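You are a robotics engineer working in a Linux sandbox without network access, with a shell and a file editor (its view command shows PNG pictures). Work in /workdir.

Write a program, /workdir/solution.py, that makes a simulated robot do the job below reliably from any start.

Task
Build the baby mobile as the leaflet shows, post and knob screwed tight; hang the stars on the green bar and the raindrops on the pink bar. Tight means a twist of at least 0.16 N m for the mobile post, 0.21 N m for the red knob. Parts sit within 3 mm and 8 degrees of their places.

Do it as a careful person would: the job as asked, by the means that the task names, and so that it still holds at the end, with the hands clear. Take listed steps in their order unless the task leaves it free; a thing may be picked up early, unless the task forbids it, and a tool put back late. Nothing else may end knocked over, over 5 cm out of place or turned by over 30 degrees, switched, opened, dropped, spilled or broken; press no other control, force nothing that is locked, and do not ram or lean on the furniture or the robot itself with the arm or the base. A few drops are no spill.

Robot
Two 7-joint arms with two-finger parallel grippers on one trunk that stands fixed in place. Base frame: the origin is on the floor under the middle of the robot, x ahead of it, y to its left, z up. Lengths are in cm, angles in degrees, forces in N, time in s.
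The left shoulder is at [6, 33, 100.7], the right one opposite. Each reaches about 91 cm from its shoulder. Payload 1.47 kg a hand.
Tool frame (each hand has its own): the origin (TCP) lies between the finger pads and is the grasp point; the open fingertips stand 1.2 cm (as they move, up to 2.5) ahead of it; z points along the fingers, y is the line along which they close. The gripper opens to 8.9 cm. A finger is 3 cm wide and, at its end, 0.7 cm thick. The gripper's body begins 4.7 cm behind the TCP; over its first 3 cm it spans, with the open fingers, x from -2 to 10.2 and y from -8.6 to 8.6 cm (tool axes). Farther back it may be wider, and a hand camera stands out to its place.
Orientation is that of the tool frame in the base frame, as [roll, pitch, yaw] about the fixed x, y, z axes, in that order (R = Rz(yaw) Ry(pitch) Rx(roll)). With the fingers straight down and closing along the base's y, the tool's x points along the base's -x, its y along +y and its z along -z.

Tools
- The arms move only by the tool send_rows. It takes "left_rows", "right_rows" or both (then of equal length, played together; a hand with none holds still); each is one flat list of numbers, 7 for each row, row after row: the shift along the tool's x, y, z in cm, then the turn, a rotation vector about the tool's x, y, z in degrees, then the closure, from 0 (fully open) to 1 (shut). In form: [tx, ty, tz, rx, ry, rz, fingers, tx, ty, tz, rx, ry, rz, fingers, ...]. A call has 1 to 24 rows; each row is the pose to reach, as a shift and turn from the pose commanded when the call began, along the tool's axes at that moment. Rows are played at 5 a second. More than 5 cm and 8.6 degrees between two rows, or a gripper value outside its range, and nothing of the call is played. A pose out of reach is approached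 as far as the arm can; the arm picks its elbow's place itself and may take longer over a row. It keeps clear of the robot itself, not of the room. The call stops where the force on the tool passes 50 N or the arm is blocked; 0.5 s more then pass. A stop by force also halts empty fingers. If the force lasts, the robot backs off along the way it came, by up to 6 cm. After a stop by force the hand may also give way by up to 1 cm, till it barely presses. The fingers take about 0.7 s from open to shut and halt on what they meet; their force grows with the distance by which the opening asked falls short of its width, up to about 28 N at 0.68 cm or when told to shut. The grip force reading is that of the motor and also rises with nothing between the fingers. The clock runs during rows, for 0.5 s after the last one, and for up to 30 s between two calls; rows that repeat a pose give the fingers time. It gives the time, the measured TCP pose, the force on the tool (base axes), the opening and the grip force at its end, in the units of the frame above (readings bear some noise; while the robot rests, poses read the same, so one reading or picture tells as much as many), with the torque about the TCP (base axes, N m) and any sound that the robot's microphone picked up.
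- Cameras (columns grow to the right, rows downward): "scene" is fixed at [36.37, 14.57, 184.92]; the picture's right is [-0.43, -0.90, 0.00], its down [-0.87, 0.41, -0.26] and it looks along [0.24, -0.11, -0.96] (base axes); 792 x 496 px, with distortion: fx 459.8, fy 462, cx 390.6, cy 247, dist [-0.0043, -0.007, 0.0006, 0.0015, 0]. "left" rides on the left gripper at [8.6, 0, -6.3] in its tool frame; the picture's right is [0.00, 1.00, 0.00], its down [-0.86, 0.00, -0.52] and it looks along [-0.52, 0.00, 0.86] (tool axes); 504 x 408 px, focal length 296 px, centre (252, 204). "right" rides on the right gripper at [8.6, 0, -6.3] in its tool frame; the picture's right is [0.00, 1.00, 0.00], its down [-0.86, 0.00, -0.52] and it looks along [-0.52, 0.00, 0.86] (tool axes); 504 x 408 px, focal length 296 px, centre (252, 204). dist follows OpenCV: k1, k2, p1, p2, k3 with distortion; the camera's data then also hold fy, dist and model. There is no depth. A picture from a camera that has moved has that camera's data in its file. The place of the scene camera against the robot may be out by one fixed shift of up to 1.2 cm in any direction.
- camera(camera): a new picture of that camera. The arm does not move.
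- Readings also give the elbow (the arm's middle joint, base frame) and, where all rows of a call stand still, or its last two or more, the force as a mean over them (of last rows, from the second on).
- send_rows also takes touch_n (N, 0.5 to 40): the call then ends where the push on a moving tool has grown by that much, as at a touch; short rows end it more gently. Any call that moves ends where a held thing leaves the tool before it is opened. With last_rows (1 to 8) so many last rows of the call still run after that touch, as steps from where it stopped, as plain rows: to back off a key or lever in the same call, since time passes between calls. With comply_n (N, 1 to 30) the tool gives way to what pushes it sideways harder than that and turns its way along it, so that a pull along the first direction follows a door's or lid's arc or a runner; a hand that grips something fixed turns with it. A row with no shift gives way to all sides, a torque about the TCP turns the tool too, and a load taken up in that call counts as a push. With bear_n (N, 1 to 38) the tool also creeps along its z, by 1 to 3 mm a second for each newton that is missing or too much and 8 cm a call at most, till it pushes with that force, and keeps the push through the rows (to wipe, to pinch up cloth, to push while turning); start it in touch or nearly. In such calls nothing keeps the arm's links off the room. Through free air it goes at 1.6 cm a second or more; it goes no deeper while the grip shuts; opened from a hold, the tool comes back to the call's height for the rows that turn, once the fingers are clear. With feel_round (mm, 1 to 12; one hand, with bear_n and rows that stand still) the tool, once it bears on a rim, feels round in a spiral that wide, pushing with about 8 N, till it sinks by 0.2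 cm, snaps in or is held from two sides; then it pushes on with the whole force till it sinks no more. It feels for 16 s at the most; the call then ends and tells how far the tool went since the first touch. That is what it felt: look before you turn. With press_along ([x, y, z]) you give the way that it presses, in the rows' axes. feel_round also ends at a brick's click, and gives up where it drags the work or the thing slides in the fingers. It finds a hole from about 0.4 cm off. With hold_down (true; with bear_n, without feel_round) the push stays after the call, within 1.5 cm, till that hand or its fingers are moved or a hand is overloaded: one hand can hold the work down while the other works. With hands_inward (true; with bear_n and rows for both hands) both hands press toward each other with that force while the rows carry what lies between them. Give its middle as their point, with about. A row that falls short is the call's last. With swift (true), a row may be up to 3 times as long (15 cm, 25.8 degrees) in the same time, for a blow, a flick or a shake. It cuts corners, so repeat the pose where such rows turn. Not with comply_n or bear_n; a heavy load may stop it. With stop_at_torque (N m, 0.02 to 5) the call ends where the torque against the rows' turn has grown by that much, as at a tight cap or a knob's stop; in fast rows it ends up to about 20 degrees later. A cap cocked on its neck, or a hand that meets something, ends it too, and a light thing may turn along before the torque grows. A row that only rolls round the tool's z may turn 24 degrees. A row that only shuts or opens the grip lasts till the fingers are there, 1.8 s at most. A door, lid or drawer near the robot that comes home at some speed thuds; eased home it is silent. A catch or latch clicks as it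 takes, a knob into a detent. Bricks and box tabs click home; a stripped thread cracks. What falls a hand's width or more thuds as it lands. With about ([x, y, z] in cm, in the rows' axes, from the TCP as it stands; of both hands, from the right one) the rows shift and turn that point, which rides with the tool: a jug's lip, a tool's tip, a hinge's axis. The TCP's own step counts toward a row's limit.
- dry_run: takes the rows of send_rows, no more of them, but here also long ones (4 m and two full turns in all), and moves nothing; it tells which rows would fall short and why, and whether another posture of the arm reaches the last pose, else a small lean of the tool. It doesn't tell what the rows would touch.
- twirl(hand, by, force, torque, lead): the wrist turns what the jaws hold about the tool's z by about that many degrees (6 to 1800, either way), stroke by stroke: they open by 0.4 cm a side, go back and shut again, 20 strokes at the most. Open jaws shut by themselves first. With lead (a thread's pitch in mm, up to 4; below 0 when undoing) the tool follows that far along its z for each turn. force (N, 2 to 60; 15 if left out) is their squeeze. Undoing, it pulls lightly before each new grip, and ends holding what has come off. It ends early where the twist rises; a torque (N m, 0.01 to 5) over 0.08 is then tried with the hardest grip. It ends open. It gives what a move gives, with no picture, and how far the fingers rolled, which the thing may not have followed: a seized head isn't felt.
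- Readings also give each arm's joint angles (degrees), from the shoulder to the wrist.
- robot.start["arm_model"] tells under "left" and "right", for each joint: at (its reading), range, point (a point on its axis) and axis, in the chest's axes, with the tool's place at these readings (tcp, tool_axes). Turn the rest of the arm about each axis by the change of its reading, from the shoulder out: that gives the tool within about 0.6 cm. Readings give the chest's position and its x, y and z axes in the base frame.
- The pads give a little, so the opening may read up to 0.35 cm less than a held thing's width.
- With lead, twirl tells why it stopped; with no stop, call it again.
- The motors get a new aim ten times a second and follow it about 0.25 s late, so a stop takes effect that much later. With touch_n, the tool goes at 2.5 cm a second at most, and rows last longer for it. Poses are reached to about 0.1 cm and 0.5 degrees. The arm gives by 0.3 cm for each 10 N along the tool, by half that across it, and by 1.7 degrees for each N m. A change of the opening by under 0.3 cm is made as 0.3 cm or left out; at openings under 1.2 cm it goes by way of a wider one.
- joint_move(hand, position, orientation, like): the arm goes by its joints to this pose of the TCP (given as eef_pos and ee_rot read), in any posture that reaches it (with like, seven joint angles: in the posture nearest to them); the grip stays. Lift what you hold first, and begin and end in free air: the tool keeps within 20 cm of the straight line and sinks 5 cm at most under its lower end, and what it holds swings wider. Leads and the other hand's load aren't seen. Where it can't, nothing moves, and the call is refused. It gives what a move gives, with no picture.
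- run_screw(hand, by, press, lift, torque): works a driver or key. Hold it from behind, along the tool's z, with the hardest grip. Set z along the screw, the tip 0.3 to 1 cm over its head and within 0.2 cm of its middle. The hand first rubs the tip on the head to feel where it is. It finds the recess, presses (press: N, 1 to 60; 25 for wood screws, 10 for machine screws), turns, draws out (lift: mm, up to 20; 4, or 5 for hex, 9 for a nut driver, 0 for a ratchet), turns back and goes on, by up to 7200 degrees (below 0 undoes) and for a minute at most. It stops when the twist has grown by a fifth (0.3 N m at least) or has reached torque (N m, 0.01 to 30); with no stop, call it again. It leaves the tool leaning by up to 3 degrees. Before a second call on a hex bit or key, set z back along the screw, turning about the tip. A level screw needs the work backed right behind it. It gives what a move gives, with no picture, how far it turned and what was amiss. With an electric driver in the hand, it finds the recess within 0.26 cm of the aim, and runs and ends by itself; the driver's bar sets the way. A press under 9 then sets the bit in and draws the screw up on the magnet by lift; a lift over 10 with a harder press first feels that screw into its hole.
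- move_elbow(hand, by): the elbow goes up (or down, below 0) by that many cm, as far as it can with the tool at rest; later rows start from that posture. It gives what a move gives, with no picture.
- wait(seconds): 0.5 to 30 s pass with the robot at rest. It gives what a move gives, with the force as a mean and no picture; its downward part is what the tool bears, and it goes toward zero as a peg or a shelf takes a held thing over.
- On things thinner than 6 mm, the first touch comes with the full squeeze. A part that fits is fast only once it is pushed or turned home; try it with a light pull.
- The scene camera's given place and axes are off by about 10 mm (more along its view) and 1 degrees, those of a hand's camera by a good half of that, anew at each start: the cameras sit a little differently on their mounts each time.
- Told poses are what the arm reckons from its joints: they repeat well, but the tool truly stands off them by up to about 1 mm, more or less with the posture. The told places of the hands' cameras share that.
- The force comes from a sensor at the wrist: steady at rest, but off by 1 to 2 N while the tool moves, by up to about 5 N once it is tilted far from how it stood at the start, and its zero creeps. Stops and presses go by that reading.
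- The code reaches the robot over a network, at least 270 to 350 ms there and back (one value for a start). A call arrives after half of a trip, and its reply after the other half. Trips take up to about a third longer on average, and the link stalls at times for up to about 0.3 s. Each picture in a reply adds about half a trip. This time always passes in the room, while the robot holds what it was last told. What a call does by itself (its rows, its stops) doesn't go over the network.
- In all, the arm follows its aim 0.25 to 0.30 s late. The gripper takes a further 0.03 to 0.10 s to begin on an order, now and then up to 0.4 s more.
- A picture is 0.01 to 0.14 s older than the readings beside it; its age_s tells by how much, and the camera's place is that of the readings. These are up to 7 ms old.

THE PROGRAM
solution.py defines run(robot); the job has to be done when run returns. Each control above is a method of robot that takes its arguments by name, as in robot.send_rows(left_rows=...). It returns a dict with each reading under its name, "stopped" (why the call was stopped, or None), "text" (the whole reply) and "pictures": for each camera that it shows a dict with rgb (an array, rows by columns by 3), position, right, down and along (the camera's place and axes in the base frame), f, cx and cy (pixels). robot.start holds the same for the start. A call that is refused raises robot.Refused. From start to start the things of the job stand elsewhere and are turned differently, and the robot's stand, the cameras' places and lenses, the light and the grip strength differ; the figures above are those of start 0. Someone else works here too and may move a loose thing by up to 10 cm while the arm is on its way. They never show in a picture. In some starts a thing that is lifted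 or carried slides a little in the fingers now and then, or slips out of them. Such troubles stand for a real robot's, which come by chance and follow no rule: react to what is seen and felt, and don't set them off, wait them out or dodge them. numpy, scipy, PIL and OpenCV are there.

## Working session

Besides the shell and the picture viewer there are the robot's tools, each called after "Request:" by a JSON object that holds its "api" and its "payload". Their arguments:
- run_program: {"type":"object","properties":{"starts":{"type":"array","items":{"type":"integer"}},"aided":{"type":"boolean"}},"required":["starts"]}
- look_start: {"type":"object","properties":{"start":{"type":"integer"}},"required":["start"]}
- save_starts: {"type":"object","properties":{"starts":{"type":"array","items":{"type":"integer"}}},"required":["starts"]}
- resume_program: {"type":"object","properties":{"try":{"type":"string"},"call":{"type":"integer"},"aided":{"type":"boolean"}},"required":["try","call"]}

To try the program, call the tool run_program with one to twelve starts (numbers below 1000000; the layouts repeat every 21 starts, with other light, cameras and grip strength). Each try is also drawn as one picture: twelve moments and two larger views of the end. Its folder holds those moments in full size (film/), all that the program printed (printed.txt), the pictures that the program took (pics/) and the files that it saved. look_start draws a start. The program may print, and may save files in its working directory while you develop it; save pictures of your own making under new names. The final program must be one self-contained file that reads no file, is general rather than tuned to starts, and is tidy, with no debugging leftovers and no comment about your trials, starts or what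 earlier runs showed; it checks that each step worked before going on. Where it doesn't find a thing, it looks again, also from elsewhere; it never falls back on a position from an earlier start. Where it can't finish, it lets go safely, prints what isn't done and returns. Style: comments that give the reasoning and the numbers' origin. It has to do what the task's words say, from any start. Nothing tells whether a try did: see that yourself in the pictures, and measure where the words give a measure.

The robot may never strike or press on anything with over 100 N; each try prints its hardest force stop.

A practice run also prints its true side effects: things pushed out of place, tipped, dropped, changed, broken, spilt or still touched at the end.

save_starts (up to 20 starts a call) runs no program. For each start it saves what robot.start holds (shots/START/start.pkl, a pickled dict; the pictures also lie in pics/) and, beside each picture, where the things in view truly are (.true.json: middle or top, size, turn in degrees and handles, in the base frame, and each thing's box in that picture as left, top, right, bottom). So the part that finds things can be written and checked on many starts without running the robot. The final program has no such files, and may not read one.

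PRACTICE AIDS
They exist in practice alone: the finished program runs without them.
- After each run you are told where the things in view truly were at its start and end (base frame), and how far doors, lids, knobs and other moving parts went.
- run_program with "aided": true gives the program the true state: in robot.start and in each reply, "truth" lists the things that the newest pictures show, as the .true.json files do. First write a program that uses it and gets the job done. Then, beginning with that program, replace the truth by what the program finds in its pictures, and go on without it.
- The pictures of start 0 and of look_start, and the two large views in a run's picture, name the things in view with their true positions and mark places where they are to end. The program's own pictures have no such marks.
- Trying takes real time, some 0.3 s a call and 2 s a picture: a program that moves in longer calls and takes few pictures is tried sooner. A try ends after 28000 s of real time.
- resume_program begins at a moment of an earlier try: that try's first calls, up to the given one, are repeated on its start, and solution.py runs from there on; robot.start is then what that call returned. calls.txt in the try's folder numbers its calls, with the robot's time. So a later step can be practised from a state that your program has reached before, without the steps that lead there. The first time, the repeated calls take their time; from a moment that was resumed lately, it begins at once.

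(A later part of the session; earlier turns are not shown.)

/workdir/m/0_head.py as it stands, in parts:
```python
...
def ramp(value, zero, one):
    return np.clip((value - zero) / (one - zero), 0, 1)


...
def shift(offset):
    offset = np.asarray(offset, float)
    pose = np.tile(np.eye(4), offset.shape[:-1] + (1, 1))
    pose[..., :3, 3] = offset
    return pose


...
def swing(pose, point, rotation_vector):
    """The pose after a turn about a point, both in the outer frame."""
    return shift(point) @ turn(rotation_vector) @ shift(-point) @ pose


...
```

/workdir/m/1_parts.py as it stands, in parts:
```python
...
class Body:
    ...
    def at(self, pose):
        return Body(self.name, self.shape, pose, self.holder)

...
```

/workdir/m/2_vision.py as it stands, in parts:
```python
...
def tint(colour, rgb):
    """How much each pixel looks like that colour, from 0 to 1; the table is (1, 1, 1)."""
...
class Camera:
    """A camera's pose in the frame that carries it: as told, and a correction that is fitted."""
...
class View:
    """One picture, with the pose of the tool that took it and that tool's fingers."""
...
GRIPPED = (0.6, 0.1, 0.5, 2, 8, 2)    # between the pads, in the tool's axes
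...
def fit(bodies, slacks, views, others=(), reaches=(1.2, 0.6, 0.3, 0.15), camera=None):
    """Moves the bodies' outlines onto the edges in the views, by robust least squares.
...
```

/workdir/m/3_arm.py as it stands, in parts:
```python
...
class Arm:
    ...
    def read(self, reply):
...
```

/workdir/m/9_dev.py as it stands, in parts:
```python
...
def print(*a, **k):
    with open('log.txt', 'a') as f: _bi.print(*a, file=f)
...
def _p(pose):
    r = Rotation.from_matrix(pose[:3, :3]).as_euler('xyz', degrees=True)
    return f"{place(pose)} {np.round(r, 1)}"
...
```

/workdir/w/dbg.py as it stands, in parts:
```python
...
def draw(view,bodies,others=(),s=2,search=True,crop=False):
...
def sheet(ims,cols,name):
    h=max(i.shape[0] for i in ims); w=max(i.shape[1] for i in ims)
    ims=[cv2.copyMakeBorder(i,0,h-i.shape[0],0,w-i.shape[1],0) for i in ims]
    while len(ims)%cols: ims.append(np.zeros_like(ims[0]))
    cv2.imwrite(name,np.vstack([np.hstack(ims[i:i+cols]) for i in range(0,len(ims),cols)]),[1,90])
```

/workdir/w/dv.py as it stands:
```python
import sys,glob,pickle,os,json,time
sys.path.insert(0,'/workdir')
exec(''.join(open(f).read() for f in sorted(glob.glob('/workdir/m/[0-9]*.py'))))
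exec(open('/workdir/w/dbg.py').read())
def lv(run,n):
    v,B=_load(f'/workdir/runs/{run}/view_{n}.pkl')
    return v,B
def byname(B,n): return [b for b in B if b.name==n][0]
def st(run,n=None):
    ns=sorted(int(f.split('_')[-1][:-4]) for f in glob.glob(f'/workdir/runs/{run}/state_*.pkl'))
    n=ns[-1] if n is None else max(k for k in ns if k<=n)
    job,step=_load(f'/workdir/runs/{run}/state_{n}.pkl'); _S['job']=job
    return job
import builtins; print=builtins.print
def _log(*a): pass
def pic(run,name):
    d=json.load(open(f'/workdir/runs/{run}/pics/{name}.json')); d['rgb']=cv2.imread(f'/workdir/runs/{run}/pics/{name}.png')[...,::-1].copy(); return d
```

View /workdir/w/a.jpg

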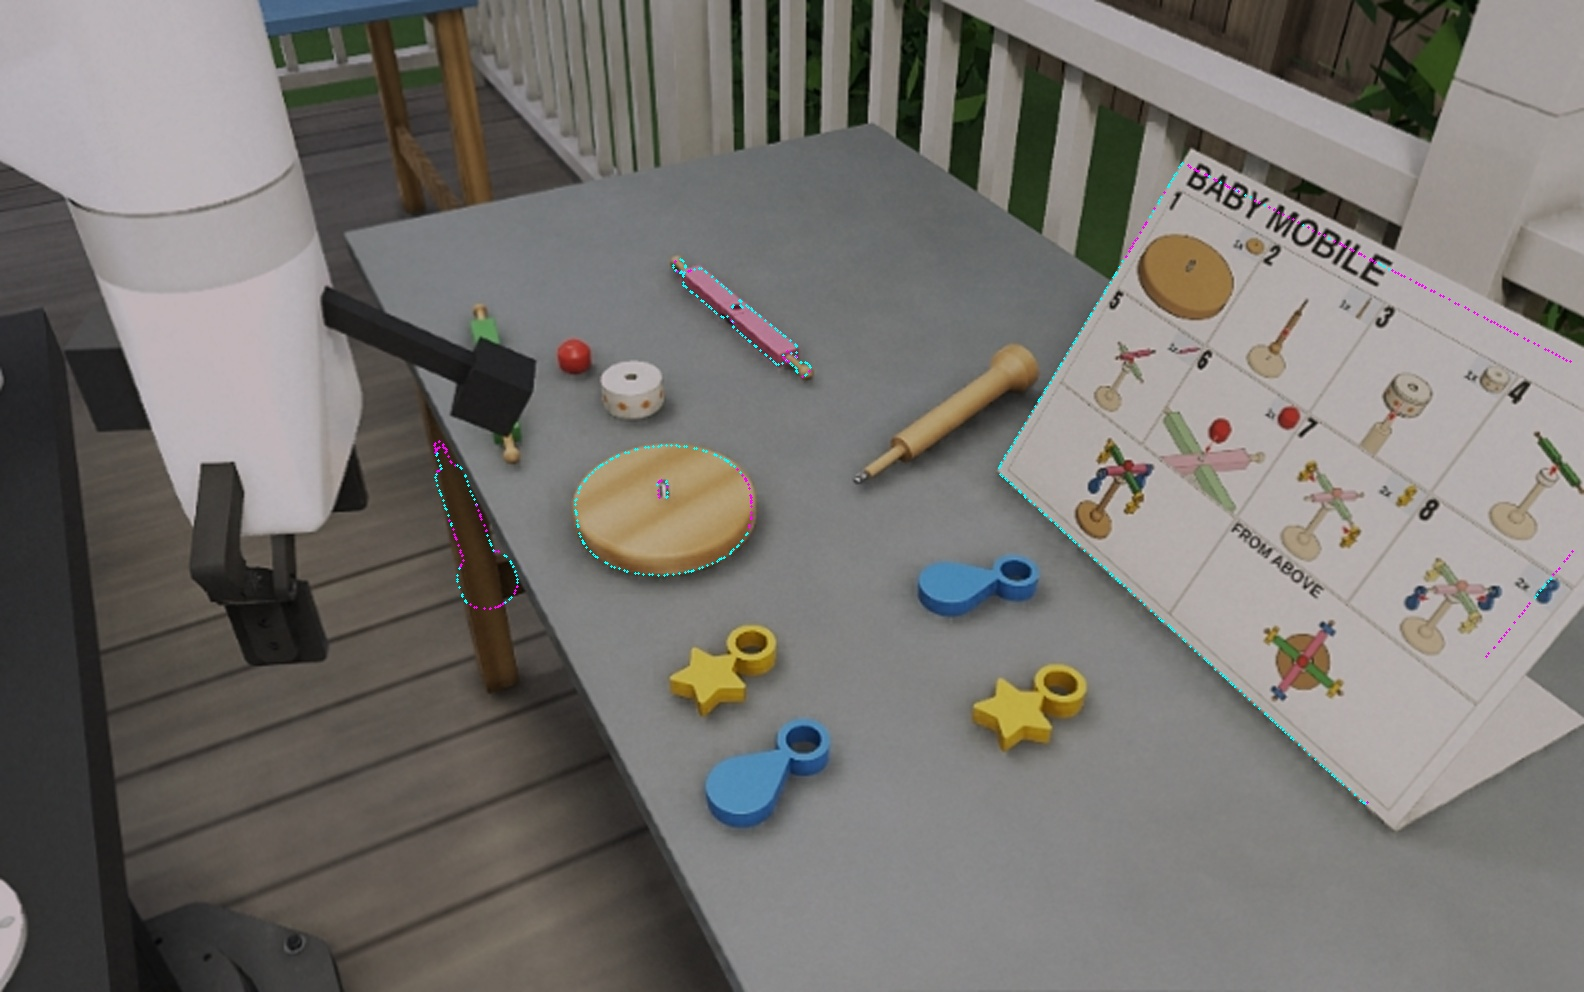

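```bash
cd /workdir; cat > w/v5.py <<'E'
exec(open('/workdir/w/dv.py').read())
ims=[]
for run in sys.argv[1:]:
    p=pic(run,'004_scene'); v=View(p,Camera(p))
    hsv=cv2.cvtColor(v.rgb,cv2.COLOR_RGB2HSV)
    ims.append(np.dstack([tint('grey',v.rgb)*120,tint('wood',v.rgb)*255*ramp(hsv[...,2],.7,1.0),tint('wood',v.rgb)*255]).astype(np.uint8))
sheet(ims,2,'w/a.jpg')
E
OMP_NUM_THREADS=1 python w/v5.py 023_start50 023_start47 023_start46 023_start53
```

```text
(no output)
```

View /workdir/w/a.jpg

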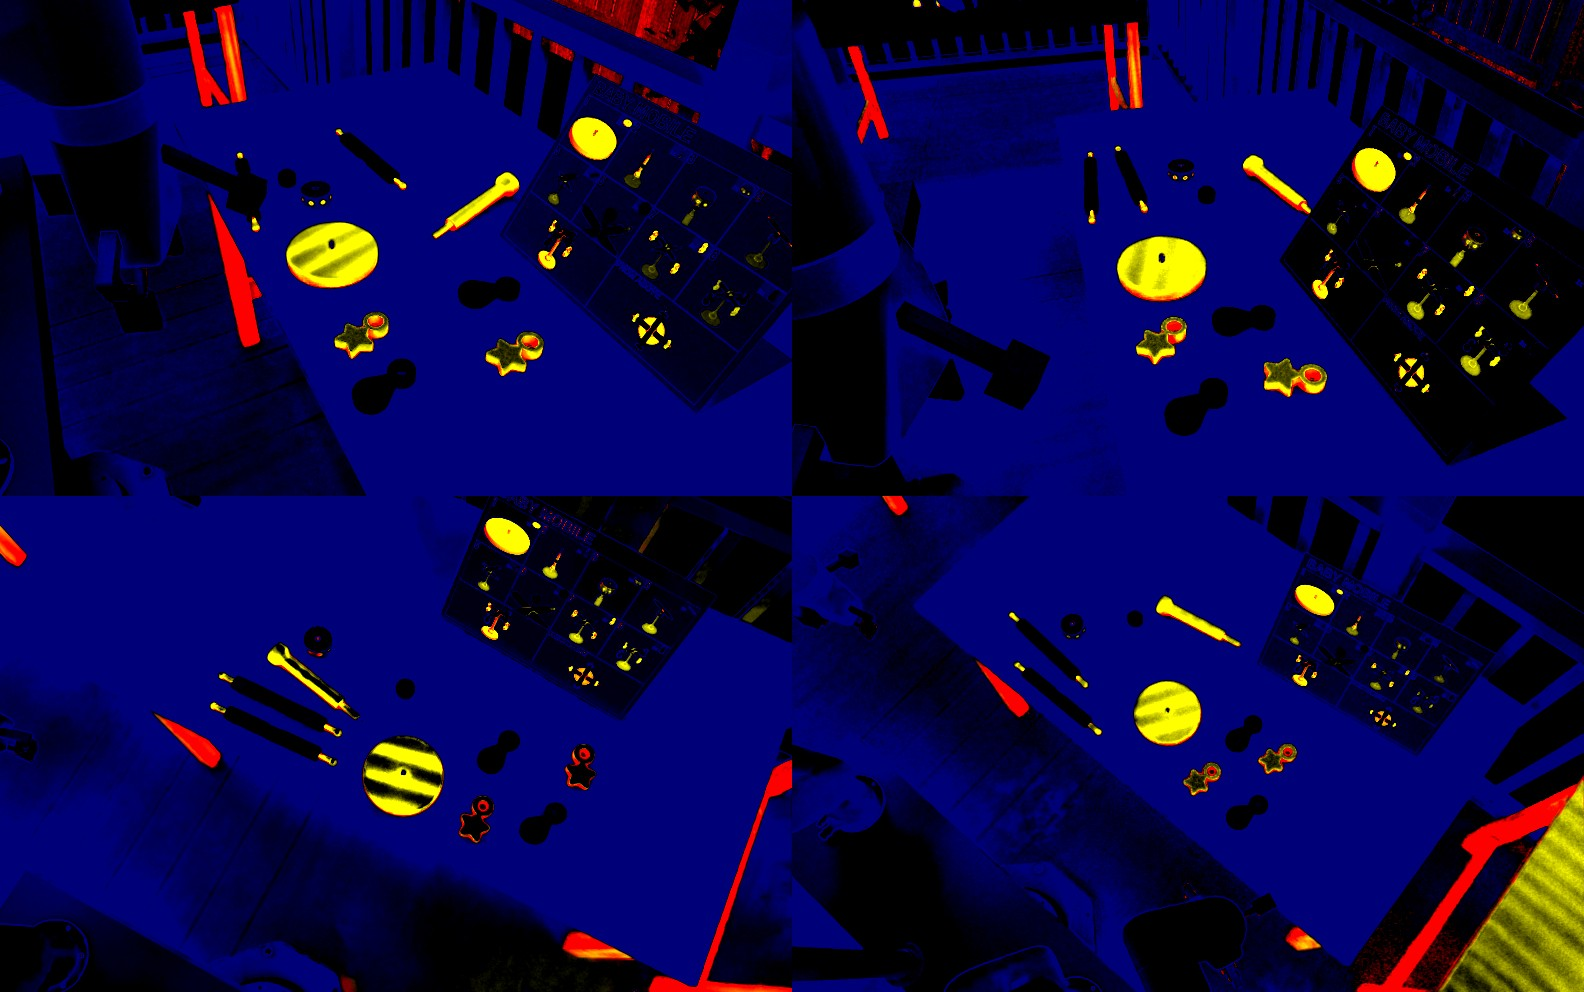

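```bash
cd /workdir; W=220 w/L 023_start50 715 830
```

```text
[715] grip left True 3.13/3.2 27.2 [62.46 10.74 77.13] [179.9 -30. -118.3] F [-1. -0.4 0.7]
[718] set_down left 
[721] knob 0.88 n 45 [-0.02 -0.01 2.14] [-153.9 14.2 -116.7] held err [0.02 0.11 -0.13] ty 163.0 tt 0
[721] in hand [0.03 -0. 2.06] [-153.4 14.5 -116.6] first [0.06 -0.01 2.05] [-152.7 14.7 -116.5] err [0.01 0.11 -0.04] ty 163.0 tt 0
[723] send {touch_n: 3.0} stopped in row 12 (left hand): the force on the to [62.48 26.09 77.16] [179.7 -29.9 -90.2] F [-0.7 -0.7 1.] T [0.15 -0.13 0.05] h=-24.03
[727] knob 0.91 n 48 [62.46 25.04 75.41] [0. -0. 29.4] err [-0.04 0.14 0.] ty 163.0 tt 0
[727] take left knob 
[730] knob 0.92 n 54 [62.42 24.93 75.39] [0. 0. 30.1] err [-0.08 0.03 -0.02] ty 163.0 tt 0
[733] knob 0.96 n 112 [62.38 24.93 75.38] [-0. 0. 28.6] err [-0.12 0.03 -0.02] ty 163.0 tt 0
[739] grip left True 3.20/3.2 26.6 [62.4 24.95 77.39] [179.6 -0. -16.4] F [-0.9 -0.6 0.9]
[744] knob 0.78 n 48 [0.09 0.01 1.87] [164.4 14.9 -47.1] held err [0.03 0.01 0.07] ty 163.0 tt 0
[744] in hand [0.07 0.02 1.99] [164.1 15.1 -47.2] first [0.05 -0.01 1.91] [-179.7 -0.2 -44.9] err [0. 0.01 -0.04] ty 163.0 tt 0
[744] move_aside knob 
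[744] set_down left 
[747] knob 0.78 n 50 [0.05 0.01 1.91] [167.4 11.9 -46.3] held err [0.06 0.02 0.11] ty -166.0 tt 22
[747] in hand [0.02 0.02 2.02] [167.1 12.1 -46.5] first [0.05 -0.01 1.91] [-179.7 -0.2 -44.9] err [-0. -0. 0.01] ty -166.0 tt 22
[749] send {touch_n: 3.0} stopped in row 9 (left hand): the force on the too [63.16 25.17 77.61] [-179.6 17.6 14.9] F [-1.1 -0.4 0.7] T [0.06 -0.21 0.] h=-23.74
[753] knob 0.93 n 67 [62.25 24.87 75.41] [-0. 0. 57.9] err [-0.05 0.07 0.] ty -163.0 tt 0
[753] take left knob 
[756] knob 0.91 n 54 [62.24 24.86 75.39] [0. 0. 57.9] err [-0.06 0.06 -0.02] ty -163.0 tt 0
[759] knob 0.95 n 113 [62.21 24.86 75.38] [0. 0.1 57.5] err [-0.09 0.06 -0.03] ty -163.0 tt 0
[765] grip left True 3.20/3.2 26.6 [62.16 24.81 77.47] [179.7 -0.2 -17.7] F [-0.9 -0.5 0.7]
[770] knob 0.80 n 48 [0.07 -0.01 2.14] [-155.9 -6.3 -76.4] held err [0. 0.06 -0.04] ty -163.0 tt 0
[770] in hand [-0.01 0.01 2.19] [-156.3 -6.3 -76.4] first [0.08 -0.02 2.01] [-179.4 -0.1 -75.] err [-0.08 0.07 -0.09] ty -163.0 tt 0
[770] move_aside knob 
[770] set_down left 
[773] knob 0.81 n 53 [0.05 -0.01 2.04] [-179. -0.1 -75.] held err [-0.01 0.03 0.01] ty 143.0 tt 24
[773] in hand [0.03 -0. 2.09] [-179.8 -0.1 -75.] first [0.08 -0.02 2.01] [-179.4 -0.1 -75.] err [-0.02 0.03 -0.05] ty 143.0 tt 24
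[775] send {touch_n: 3.0} stopped in row 11 (left hand): the force on the to [62.48 24.99 77.49] [-179.9 -0.2 -74.8] F [-1. -0.4 0.8] T [0.06 -0.18 -0.01] h=-24.02
[779] knob 0.92 n 60 [62.48 24.96 75.37] [-0. -0. -1.9] err [-0.02 0.06 -0.04] ty 140.0 tt 0
[779] take left knob 
[782] knob 0.92 n 54 [62.46 24.89 75.39] [-0. 0. -1.5] err [-0.04 -0.01 -0.02] ty 140.0 tt 0
[785] knob 0.96 n 114 [62.44 24.87 75.38] [-0. 0. -3.2] err [-0.06 -0.03 -0.03] ty 140.0 tt 0
[791] grip left True 3.17/3.2 26.8 [62.51 24.82 77.55] [179.9 0. -2.9] F [-0.9 -0.6 0.6]
[796] knob 0.79 n 50 [-0.02 0. 2.09] [-180. 20.3 0.] held err [0.02 0.01 0.07] ty 140.0 tt 0
[796] in hand [-0.04 0.02 2.17] [179.9 20.9 -0.] first [-0.03 -0.02 2.1] [-179.9 -0.6 0.] err [0.01 -0.01 -0.02] ty 140.0 tt 0
[796] move_aside knob 
[796] set_down left 
[799] knob 0.81 n 48 [-0.09 -0.01 2.14] [-179.8 -0.5 0.] held err [-0.04 0.06 0.01] ty 111.0 tt 21
[799] in hand [-0.07 0. 2.17] [180. -0. 0.] first [-0.03 -0.02 2.1] [-179.9 -0.6 0.] err [-0.04 0.05 -0.02] ty 111.0 tt 21
[801] send {touch_n: 3.0} stopped in row 11 (left hand): the force on the to [62.58 24.92 77.55] [179.9 -0.1 -30.3] F [-1.1 -0.8 0.8] T [0.12 -0.19 -0.01] h=-24.05
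[805] knob 0.92 n 60 [62.54 24.93 75.38] [-0. 0. -29.9] err [-0.06 0.03 -0.03] ty 112.0 tt 0
[805] take left knob 
[808] knob 0.90 n 52 [62.53 24.9 75.39] [-0. 0. -30.1] err [-0.07 -0. -0.02] ty 112.0 tt 0
[811] knob 0.95 n 112 [62.52 24.9 75.36] [-0.1 0. -30.2] err [-0.08 0. -0.04] ty 112.0 tt 0
[817] grip left True 3.17/3.2 26.6 [62.55 24.96 77.43] [179.5 0.1 -15.2] F [-0.8 -0.7 0.7]
[822] knob 0.80 n 49 [0.02 0.01 1.97] [-174.5 20.2 15.9] held err [-0.01 0.03 0.07] ty 113.0 tt 0
[822] in hand [0.02 0.02 2.08] [-174.5 20.8 15.9] first [0.03 -0.01 1.96] [-180. -0.5 15.1] err [-0.01 0.02 -0.04] ty 113.0 tt 0
[822] move_aside knob 
[822] set_down left 
[825] knob 0.78 n 47 [0.03 0.01 1.94] [-176. 16.4 15.6] held err [0.02 -0.04 0.12] ty 140.0 tt 21
[825] in hand [0.03 0.02 2.05] [-176. 16.9 15.5] first [0.03 -0.01 1.96] [-180. -0.5 15.1] err [-0.02 -0.06 0.02] ty 140.0 tt 21
[827] send {touch_n: 3.0} stopped in row 8 (left hand): the force on the too [63.07 25.13 77.63] [-179.3 17.4 15.3] F [-1.1 -0.9 1.] T [0.13 -0.23 -0.03] h=-23.76
```

```bash
cd /workdir; grep -n "left the tool\|leaves\|TROUBLE\|REFUSED\|SOUND" runs/023_start*/log.txt | cut -c1-260; 
```

```text
runs/023_start46/log.txt:61:[150 307s] TROUBLE the star is out of reach < free < move_aside < clear_away < make_room
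runs/023_start46/log.txt:68:[151 326s] TROUBLE the star is out of reach < free < move_aside < clear_away < make_room
runs/023_start46/log.txt:82:[178 393s] TROUBLE the star slipped out of the fingers < send < play < travel < go < set_down < move_aside < clear_away < make_room
runs/023_start46/log.txt:424:[908 1589s] TROUBLE the fingers did not get the star < take < fetch < hang
runs/023_start46/log.txt:437:[932 1635s] TROUBLE the fingers did not get the star < take < fetch < hang
runs/023_start46/log.txt:455:[967 1704s] TROUBLE the fingers did not get the star < take < fetch < hang
runs/023_start46/log.txt:468:[992 1749s] TROUBLE the fingers did not get the star < take < fetch < hang
runs/023_start46/log.txt:482:[1017 1798s] TROUBLE the fingers did not get the star < take < fetch < hang
runs/023_start46/log.txt:498:[1050 1862s] TROUBLE the fingers did not get the star < take < fetch < hang
runs/023_start46/log.txt:510:[1074 1907s] TROUBLE the fingers did not get the star < take < fetch < hang
runs/023_start46/log.txt:522:[1098 1953s] TROUBLE the fingers did not get the star < take < fetch < hang
runs/023_start46/log.txt:539:[1133 2022s] TROUBLE the fingers did not get the star < take < fetch < hang
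runs/023_start46/log.txt:551:[1157 2068s] TROUBLE the fingers did not get the star < take < fetch < hang
runs/023_start47/log.txt:201:[451 763s] TROUBLE the pink bar slipped out of the fingers < send < play < line < take < fetch < stack
runs/023_start47/log.txt:352:[763 1263s] TROUBLE the fingers did not get the star < take < fetch < hang
runs/023_start47/log.txt:364:[784 1308s] TROUBLE the fingers did not get the star < take < fetch < hang
runs/023_start47/log.txt:379:[816 1375s] TROUBLE the fingers did not get the star < take < fetch < hang
runs/023_start47/log.txt:390:[836 1419s] TROUBLE the fingers did not get the star < take < fetch < hang
runs/023_start47/log.txt:402:[857 1467s] TROUBLE the fingers did not get the star < take < fetch < hang
runs/023_start47/log.txt:416:[887 1531s] TROUBLE the fingers did not get the star < take < fetch < hang
runs/023_start47/log.txt:433:[915 1590s] REFUSED send_rows row 1 steps farther than a row can; nothing moved
runs/023_start48/log.txt:21:[62 146s] TROUBLE the fingers did not get the foot < take < slide_foot < place_foot
runs/023_start48/log.txt:196:[467 833s] TROUBLE the pink bar catches on the post < lower < stack
runs/023_start48/log.txt:211:[493 884s] TROUBLE the pink bar slipped out of the fingers < send < play < line < take < fetch < stack
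runs/023_start48/log.txt:422:[978 1753s] TROUBLE the mobile is not where it was < sight_mobile < turn_mobile < hang
runs/023_start49/log.txt:35:[98 214s] TROUBLE the foot slipped out of the fingers < send < feel < slide_foot < place_foot
runs/023_start50/log.txt:63:[155 317s] TROUBLE the post is not where it was < sight < take < fetch < start_thread < screw
runs/023_start50/log.txt:85:[214 432s] TROUBLE the right arm did not arrive: stopped in row 20 (right hand): the held thing left the tool; the commanded pose is now the measured one < play < travel < go < set_down < move_aside < fetch < start_thread < screw
runs/023_start50/log.txt:86:Trying again, since the right arm did not arrive: stopped in row 20 (right hand): the held thing left the tool; the commanded pose is now the measured one.
runs/023_start50/log.txt:101:[236 484s] TROUBLE the right arm did not arrive: out of reach < play < line < set_down < move_aside < fetch < start_thread < screw
runs/023_start50/log.txt:114:[244 503s] TROUBLE the right arm did not arrive: out of reach < play < line < set_down < move_aside < fetch < start_thread < screw
runs/023_start50/log.txt:126:[253 533s] TROUBLE the right arm did not arrive: out of reach < play < line < set_down < move_aside < fetch < start_thread < screw
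runs/023_start50/log.txt:392:[872 1489s] TROUBLE there is no way to hold the knob < fetch < start_thread < screw
runs/023_start50/log.txt:535:[1154 1939s] TROUBLE the star slipped out of the fingers < send < play < travel < go < set_down < move_aside < fetch < hang
runs/023_start50/log.txt:551:[1184 1996s]    SOUND ['heard: thud']
runs/023_start50/log.txt:552:[1184 1996s] TROUBLE the star slipped out of the fingers < send < play < travel < go < bring < hang
runs/023_start50/log.txt:631:[1386 2352s] TROUBLE the raindrop does not hang in its place < hang
runs/023_start53/log.txt:52:[139 296s] TROUBLE the post is out of reach < free < move_aside < fetch < start_thread < screw
runs/023_start53/log.txt:59:[140 307s] TROUBLE the post is out of reach < free < move_aside < fetch < start_thread < screw
runs/023_start53/log.txt:72:[159 359s] TROUBLE the post is out of reach < free < move_aside < fetch < start_thread < screw
runs/023_start53/log.txt:79:[160 372s] TROUBLE the post is out of reach < free < move_aside < fetch < start_thread < screw
runs/023_start53/log.txt:86:[161 386s] TROUBLE the post is out of reach < free < move_aside < fetch < start_thread < screw
runs/023_start53/log.txt:99:[182 440s] TROUBLE the post is out of reach < free < move_aside < fetch < start_thread < screw
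runs/023_start53/log.txt:106:[183 453s] TROUBLE the post is out of reach < free < move_aside < fetch < start_thread < screw
runs/023_start53/log.txt:113:[184 466s] TROUBLE the post is out of reach < free < move_aside < fetch < start_thread < screw
runs/023_start53/log.txt:126:[204 518s] TROUBLE the post is out of reach < free < move_aside < fetch < start_thread < screw
runs/023_start53/log.txt:133:[205 533s] TROUBLE the post is out of reach < free < move_aside < fetch < start_thread < screw
```

```bash
cd /workdir; W=230 w/L 023_start50 130 290; echo; W=230 w/L 023_start47 435 470;  W=230 w/L 023_start48 465 500
```

```text
[134] pink bar 0.94 n 187 [79.78 10.44 74.89] [0.1 -0. 94.5] err [-0.12 0.04 0.09] ty 95.0 tt 0
[141] === STEP 3 screw post 0.16
[141] find post
[143] post None
[145] TEXT move_elbow [right hand out of reach, approached as far as the arm can: row 1]
[150] post 0.56 n 45 [62.7 37.06 74.] [0. 0. 4.] err [-24.7 53.36 9.8] ty -163.0 tt 94
[150] start_thread post
[150] take left post 
[155] post False sup 0.09 n 12 [62.12 36.83 74.] [-0.2 -0. 3.7] err [-25.29 53.17 9.8] ty -163.0 tt 94
[155] TROUBLE the post is not where it was < sight < take < fetch < start_thread < screw
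[156] === STEP 3 screw post 0.16
[156] find post
[158] post None
[164] post None
[171] TEXT move_elbow [right hand out of reach, approached as far as the arm can: row 1]
[173] post None
[179] post None
[185] post None
[191] post False sup 0.51 n 43 [81.59 -19.19 76.32] [179.8 86.4 -155.6] err [4.53 1.85 -0.] ty -163.0 tt 94
[197] post 0.88 n 111 [98.49 -12.93 76.25] [-180. 86.7 17.2] err [0.22 0. -0.01] ty -163.0 tt 94
[197] start_thread post
[197] move_aside post 
[197] take right post 
[201] post 0.96 n 152 [98.23 -12.93 76.33] [179.9 86.4 17.1] err [-0.04 0.02 0.03] ty -163.0 tt 94
[204] post 0.97 n 302 [98.24 -12.94 76.42] [179.3 86.3 16.4] err [-0.03 0.01 0.09] ty -163.0 tt 94
[210] grip right True 2.48/2.5 26.4 [81.98 -17.94 77.19] [179.7 -19. 17.] F [0.3 0.7 -0.6]
[213] set_down right 
[214] send {} stopped in row 20 (right hand): the held thing lef [62.49 18.21 95.96] [179.5 74.6 -90.3] F [0.3 4.7 2.3] T [-0.36 -0.02 0.05] h=2.63
[214] TROUBLE the right arm did not arrive: stopped in row 20 (right hand): the held thing left the tool < play < travel < go < set_down < move_aside < fetch < start_thread < screw
[215] === STEP 3 screw post 0.16
[215] find foot
[221] TEXT move_elbow [left hand out of reach, approached as far as the arm can: row 1]
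[226] foot 0.88 n 270 [56.7 -0.07 74.1] [-0. -0.1 -2.8] err [-0.1 0.03 0.05] ty -163.0 tt 0
[226] start_thread post
[228] post False sup 0.32 n 27 [14.15 -0.57 11.66] [178.1 -52.4 -179.8] held err [-4.25 1.97 -0.9] ty -58.0 tt 70
[228] in hand [15.84 0. 6.27] [180. -74.7 180.] first [15.96 -0.04 6.17] [179.8 -74.8 -180.] err [-4.59 1.87 0.54] ty -58.0 tt 70
[228] move_aside post 
[228] set_down right 
[233] TEXT move_elbow [right hand out of reach, approached as far as the arm can: row 1]
[235] post False sup 0.45 n 40 [17.31 -0.13 -0.42] [-0.9 -83.6 0.3] held err [0.26 0.04 4.5] ty 164.0 tt 4
[235] in hand [15.84 0. 6.27] [180. -74.7 180.] first [15.96 -0.04 6.17] [179.8 -74.8 -180.] err [2.87 0.05 4.98] ty 164.0 tt 4
[236] TROUBLE the right arm did not arrive: out of reach < play < line < set_down < move_aside < fetch < start_thread < screw
[237] === STEP 3 screw post 0.16
[237] start_thread post
[239] post False sup 0.49 n 45 [16.37 -0.25 4.98] [178.7 -77.8 -178.6] held err [2.13 -0.24 2.52] ty 163.0 tt 4
[239] in hand [15.84 0. 6.27] [180. -74.7 180.] first [15.96 -0.04 6.17] [179.8 -74.8 -180.] err [2.9 0.02 2.71] ty 163.0 tt 4
[239] move_aside post 
[239] set_down right 
[241] TEXT move_elbow [right hand out of reach, approached as far as the arm can: row 1]
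[243] post False sup 0.46 n 41 [17.3 -0.4 5.69] [178. -74.3 -178.9] held err [1.12 1.61 1.56] ty -136.0 tt 4
[243] in hand [15.84 0. 6.27] [180. -74.7 180.] first [15.96 -0.04 6.17] [179.8 -74.8 -180.] err [1.44 2.61 2.82] ty -136.0 tt 4
[244] TROUBLE the right arm did not arrive: out of reach < play < line < set_down < move_aside < fetch < start_thread < screw
[245] === STEP 3 screw post 0.16
[245] start_thread post
[247] post False sup 0.48 n 40 [17.29 -0.44 5.58] [177.8 -74.5 -178.8] held err [1.13 1.7 1.48] ty -136.0 tt 5
[247] in hand [15.84 0. 6.27] [180. -74.7 180.] first [15.96 -0.04 6.17] [179.8 -74.8 -180.] err [1.47 2.74 2.7] ty -136.0 tt 5
[247] move_aside post 
[247] set_down right 
[252] post 0.62 n 54 [17.6 0.06 0.63] [4.3 -89.2 -4.] held err [-0. -0.02 2.12] ty -75.0 tt 2
[252] in hand [17.51 0.11 0.76] [4.6 -89.3 -4.2] first [15.96 -0.04 6.17] [179.8 -74.8 -180.] err [-0.07 0.08 2.18] ty -75.0 tt 2
[253] TROUBLE the right arm did not arrive: out of reach < play < line < set_down < move_aside < fetch < start_thread < screw
[254] === STEP 3 screw post 0.16
[254] find foot
[259] TEXT move_elbow [left hand out of reach, approached as far as the arm can: row 1]
[264] foot 0.88 n 259 [56.71 -0.1 74.12] [-0.1 -0.1 2.] err [-0.1 0.01 0.07] ty -163.0 tt 0
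[264] start_thread post
[266] post False sup 0.48 n 36 [17.93 -0.09 1.19] [-177.6 -87. 177.5] held err [-1.66 0.71 -0.33] ty -94.0 tt 84
[266] in hand [17.51 0.11 0.76] [4.6 -89.3 -4.2] first [15.96 -0.04 6.17] [179.8 -74.8 -180.] err [-2.1 0.78 -0.63] ty -94.0 tt 84
[266] move_aside post 
[266] set_down right 
[271] TEXT move_elbow [right hand out of reach, approached as far as the arm can: row 1]
[273] post 0.91 n 58 [19.03 -0.02 0.62] [-178.6 -87.1 178.4] held err [-0.11 -0.25 0.65] ty -107.0 tt 6
[273] in hand [18.93 0.02 0.74] [-178.3 -87. 178.3] first [15.96 -0.04 6.17] [179.8 -74.8 -180.] err [-0.12 -0.16 0.75] ty -107.0 tt 6
[275] send {touch_n: 3.0} stopped in row 6 (right hand): the force on the to [55.05 35.29 93.77] [179.7 87.1 -90.3] F [0.8 5. 2.1] T [-0.31 -0.01 0.13] h=-1.57
[279] post 0.93 n 116 [54.99 35.73 73.97] [0.1 0. 85.6] err [-0.09 0.04 -0.03] ty -107.0 tt 0
[279] take left post 
[284] post 0.87 n 108 [54.95 35.7 74.] [0.1 0.1 83.6] err [-0.13 0.02 0.] ty -107.0 tt 0
[287] post 0.94 n 292 [55. 35.71 74.04] [-0. 0.1 82.2] err [-0.11 0.02 0.04] ty -107.0 tt 0

[436] misfit green bar [0. 0.03 0.01] [-1.5 -0.7 0.3] err [-0.02 -0.06 0.03] ty 180.0 tt 0
[436] === STEP 6 stack pink bar
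[436] take left pink bar 
[439] pink bar 0.97 n 187 [61.06 34.42 74.86] [-0. -0.3 -88.5] err [0.06 -0.08 0.07] ty 92.0 tt 0
[442] pink bar 0.98 n 379 [61.08 34.43 74.94] [0. -0.2 -88.5] err [0.08 -0.07 0.14] ty 92.0 tt 0
[448] grip left True 2.41/2.4 28.0 [61.18 28.68 76.8] [-179.9 0.2 91.5] F [-0.1 0.1 0.1]
[451] TROUBLE the pink bar slipped out of the fingers < send < play < line < take < fetch < stack
[453] === STEP 6 stack pink bar
[453] find pink bar
[461] TEXT move_elbow [left hand out of reach, approached as far as the arm can: row 1]
[463] pink bar 0.92 n 500 [60.8 34.21 75.08] [0. -0. 89.9] err [0.1 0.01 0.28] ty 90.0 tt 0
[463] take left pink bar 
[468] pink bar 0.97 n 181 [60.77 34.14 74.86] [0. 0.2 89.9] err [0.07 -0.06 0.06] ty 90.0 tt 0
[467] send {touch_n: 2.5} stopped in row 9 (left hand): the force on the too [62.96 15.85 100.16] [-179.8 -45.3 -92.1] F [0.2 -0.7 0.4] T [0.05 0.02 -0.04] h=0.64
[467] TROUBLE the pink bar catches on the post < lower < stack
[468] === STEP 6 stack pink bar
[468] move_aside pink bar 
[468] set_down left 
[471] pink bar 0.96 n 155 [3. 0.01 6.77] [179.6 -49.5 -0.1] held err [0.06 0.28 0.31] ty -91.0 tt 4
[471] in hand [2.88 -0.01 6.91] [179.9 -49.7 -0.3] first [3.35 0.02 6.43] [179.7 -45.1 0.2] err [0.08 0.26 0.13] ty -91.0 tt 4
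[473] send {touch_n: 3.0} stopped in row 11 (left hand): the force on the to [64.99 42.12 77.14] [-179.7 -49.7 -90.3] F [-0.2 -0.4 0.] T [-0.06 -0.01 0.03] h=-22.33
[477] pink bar 0.97 n 260 [65. 34.94 74.83] [0. 0.2 -90.] err [0.1 0.14 0.04] ty -90.0 tt 0
[477] take left pink bar 
[481] pink bar 0.97 n 177 [64.96 34.78 74.85] [-0. -0.3 -90.1] err [0.06 -0.02 0.06] ty -90.0 tt 0
[484] pink bar 0.96 n 348 [64.94 34.8 74.9] [-0. -0.3 -90.1] err [0.04 -0. 0.11] ty -90.0 tt 0
[490] grip left True 2.40/2.4 27.4 [64.93 29.06 76.96] [-180. 0.3 90.2] F [-0.4 -0.9 -0.1]
[493] TROUBLE the pink bar slipped out of the fingers < send < play < line < take < fetch < stack
[495] === STEP 6 stack pink bar
[495] find foot
```

```bash
cd /workdir; cat > w/v6.py <<'E'
exec(open('/workdir/w/dv.py').read())
ims=[]
for n in (212,228,235,239,243,247,252,266):
    v,B=lv('023_start50',n); b=byname(B,'post'); O=[x for x in B if x is not b and not x.holder]
    if not b.holder: continue
    t=time.time()
    r0,=fit([b],[GRIPPED],[v],O)
    R=[(fit([b.at(shift((x,0,z))@swing(b.pose,2*Z,a*Y))],[GRIPPED],[v],O)[0],(x,z,a)) for x in(-1.5,0,1.5) for z in (0,1) for a in range(-60,61,15)]
    R.sort(key=lambda r:-r[0].worth)
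    print(n,round(r0.support,2),[(round(r.support,2),round(r.good),h) for r,h in R[:4]],_p(R[0][0].body.pose),round(time.time()-t,1))
    ims.append(draw(v,[R[0][0].body],O,s=1))
sheet(ims,4,'w/a.jpg')
E
OMP_NUM_THREADS=1 python w/v6.py
```

```text
212 0.92 [(np.float64(0.92), 116, (-1.5, 0, 0)), (np.float64(0.92), 115, (0, 0, 0)), (np.float64(0.92), 116, (-1.5, 0, -15)), (np.float64(0.92), 116, (-1.5, 1, 0))] [15.9  -0.04  6.19] [ 179.1  -74.9 -179.3] 1.4
228 0.27 [(np.float64(0.32), 33, (0, 1, -30)), (np.float64(0.32), 30, (1.5, 1, 15)), (np.float64(0.31), 34, (-1.5, 0, -30)), (np.float64(0.31), 31, (1.5, 1, 0))] [12.49 -0.82 12.92] [ 177.4  -53.  -179.9] 1.1
235 0.07 [(np.float64(0.43), 38, (1.5, 0, 15)), (np.float64(0.41), 39, (-1.5, 0, 30)), (np.float64(0.38), 34, (-1.5, 1, 30)), (np.float64(0.38), 36, (0, 0, 30))] [17.93 -0.13  0.2 ] [  1.8 -85.9  -2.4] 1.1
239 0.49 [(np.float64(0.53), 43, (-1.5, 0, 30)), (np.float64(0.51), 46, (1.5, 1, 45)), (np.float64(0.5), 41, (-1.5, 0, 0)), (np.float64(0.49), 45, (0, 0, 0))] [14.59  0.23 -1.34] [  0.5 -81.3   0.6] 1.1
243 0.28 [(np.float64(0.59), 51, (0, 0, 15)), (np.float64(0.53), 48, (1.5, 1, 45)), (np.float64(0.51), 46, (-1.5, 0, 15)), (np.float64(0.49), 41, (0, 1, 45))] [16.67 -0.16  0.75] [-158.4  -89.7  157.3] 1.1
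247 0.29 [(np.float64(0.61), 52, (0, 0, 15)), (np.float64(0.54), 48, (1.5, 1, 45)), (np.float64(0.53), 48, (-1.5, 0, 15)), (np.float64(0.5), 44, (1.5, 0, 0))] [16.66 -0.16  0.56] [-62.3 -89.8  61.2] 1.7
252 0.44 [(np.float64(0.88), 61, (1.5, 0, 15)), (np.float64(0.75), 60, (0, 0, 15)), (np.float64(0.62), 57, (-1.5, 0, 15)), (np.float64(0.56), 49, (-1.5, 0, 30))] [18.56 -0.01  2.58] [ 178.7  -81.9 -178.9] 1.9
266 0.48 [(np.float64(0.59), 34, (-1.5, 1, 30)), (np.float64(0.52), 34, (0, 1, 30)), (np.float64(0.5), 31, (0, 0, 30)), (np.float64(0.48), 36, (0, 0, 0))] [12.76  1.04 -7.03] [  5.1 -56.7  -0.4] 1.4
```

View /workdir/w/a.jpg

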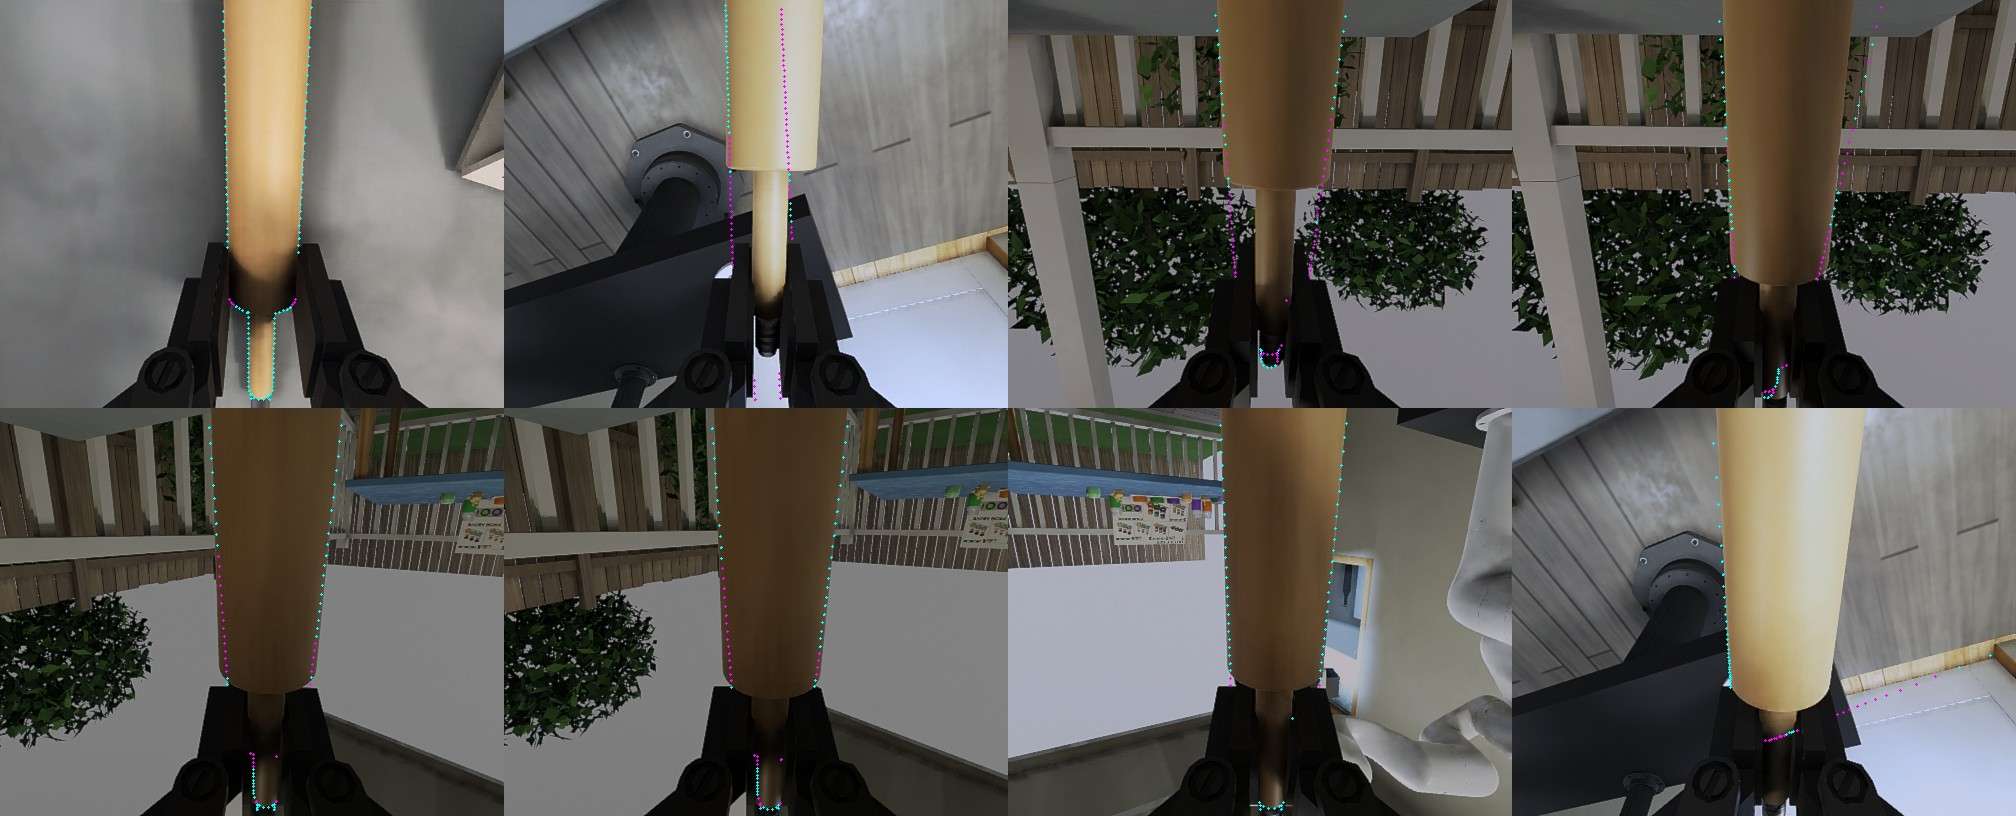

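```bash
cd /workdir; grep "^[0-9]" w/summary.txt | cut -c1-60; W=260 w/L 023_start47 895 918; grep -n "other arm\|robot itself\|meet" runs/02*/log.txt | cut -c1-250 | head -20
```

```text
0 [42.51, 25.48, 101.16] [36.8, -13.38, 108.59] [180.0, 0.0,
1 [57.68, 27.3, 99.87] [43.07, -16.8, 101.4] [-180.0, 0.1, -
2 [56.93, 22.46, 98.7] [39.53, -24.08, 106.99] [180.0, 0.0, 
3 [44.09, 14.16, 100.67] [52.04, -32.46, 104.05] [-180.0, -0
4 [43.37, 16.12, 100.69] [32.84, -62.7, 103.16] [180.0, -0.1
5 [33.62, 62.02, 105.43] [42.31, -18.77, 101.64] [-180.0, 0.
6 [44.32, 13.32, 103.86] [58.89, -27.88, 100.29] [-180.0, -0
7 [43.76, 15.08, 100.65] [40.42, -22.52, 107.69] [-180.0, 0.
8 [45.46, 8.52, 98.7] [41.72, -32.07, 102.8] [-180.0, 0.0, 1
9 [41.02, 21.53, 107.61] [44.81, -11.46, 104.19] [-180.0, 0.
10 [39.17, 51.37, 109.27] [46.18, 2.87, 100.68] [180.0, 0.0,
11 [38.44, 7.39, 105.56] [40.76, -21.99, 103.87] [180.0, 0.0
12 [41.6, 20.23, 107.0] [57.02, -29.75, 101.82] [180.0, -0.1
13 [38.93, 4.15, 108.9] [47.13, -44.78, 106.0] [-180.0, 0.0,
14 [38.95, 3.78, 109.14] [39.85, -23.55, 105.85] [180.0, -0.
15 [41.49, 20.52, 104.02] [45.35, -9.36, 100.95] [180.0, 0.0
16 [47.22, 25.05, 99.19] [44.52, -12.77, 100.83] [-179.8, 0.
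17 [41.52, 20.53, 103.99] [42.05, -19.41, 106.96] [180.0, 0.
18 [42.66, 17.94, 102.22] [36.18, -14.89, 108.82] [180.0, 0.
19 [42.74, 17.76, 100.41] [35.62, -59.95, 108.57] [-180.0, 0
20 [37.6, 10.92, 109.02] [43.89, -25.8, 107.76] [-180.0, 0.0
[897] star 0.84 n 271 [58.1 -11.16 74.81] [-0.1 -0.1 41.5] err [0.03 0.08 0.01] ty -49.0 tt 90
[897] choose star [56.33 -12.72 74.81] 0
[897] take right star 
[900] TEXT move_elbow [right hand out of reach, approached as far as the arm can: row 1]
[902] star 0.86 n 178 [58.07 -11.21 74.79] [0. -0.3 41.6] err [0.01 0.02 -0.02] ty -49.0 tt 90
[908] grip right True 5.25/5.1 27.3 [54.74 -14.73 76.53] [179.9 -0.2 59.9] F [-0.4 0.2 -0.3]
[913] star 0.56 n 112 [4.66 0.37 2.12] [179.7 -2. 10.2] held err [-0.02 -0.21 -0.3] ty -39.0 tt 90
[913] in hand [4.66 0.37 2.12] [179.7 -2. 10.2] first [4.71 1.06 1.76] [-180. 0.1 18.] err [-0.02 -0.21 -0.3] ty -39.0 tt 90
[913] fetched right goal tool [49.07 9.68 92.48] [78.8 -79.6 69.7] in hand [4.66 0.37 2.12] [179.7 -2. 10.2]
[913] bring right 
[914] TEXT send_rows [right hand out of reach, approached as far as the arm can: row 20 (row 20: the arm would meet the other arm; short by 1.3 cm and 4.0 degrees)]
[915] REFUSED send_rows row 1 steps farther than a row can; nothing moved
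[916] === STEP 9 hang 
[916] choose star [2.34 -0.05 2.04] 0
[918] star 0.79 n 162 [4.82 0.21 1.84] [-179.4 0.2 8.9] held err [0.09 -0.11 -0.08] ty -109.0 tt 45
[918] in hand [4.82 0.21 1.84] [-179.4 0.2 8.9] first [4.71 1.06 1.76] [-180. 0.1 18.] err [0.09 -0.11 -0.08] ty -109.0 tt 45
[918] fetched right goal tool [49.13 9.6 92.41] [91.1 -81.1 56.6] in hand [4.82 0.21 1.84] [-179.4 0.2 8.9]
[918] bring right 
runs/023_start47/log.txt:432:[914 1590s]    TEXT send_rows ['right hand out of reach, approached as far as the arm can: row 20 (row 20: the arm would meet the other arm; short by 1.3 cm and 4.0 degrees)']
```

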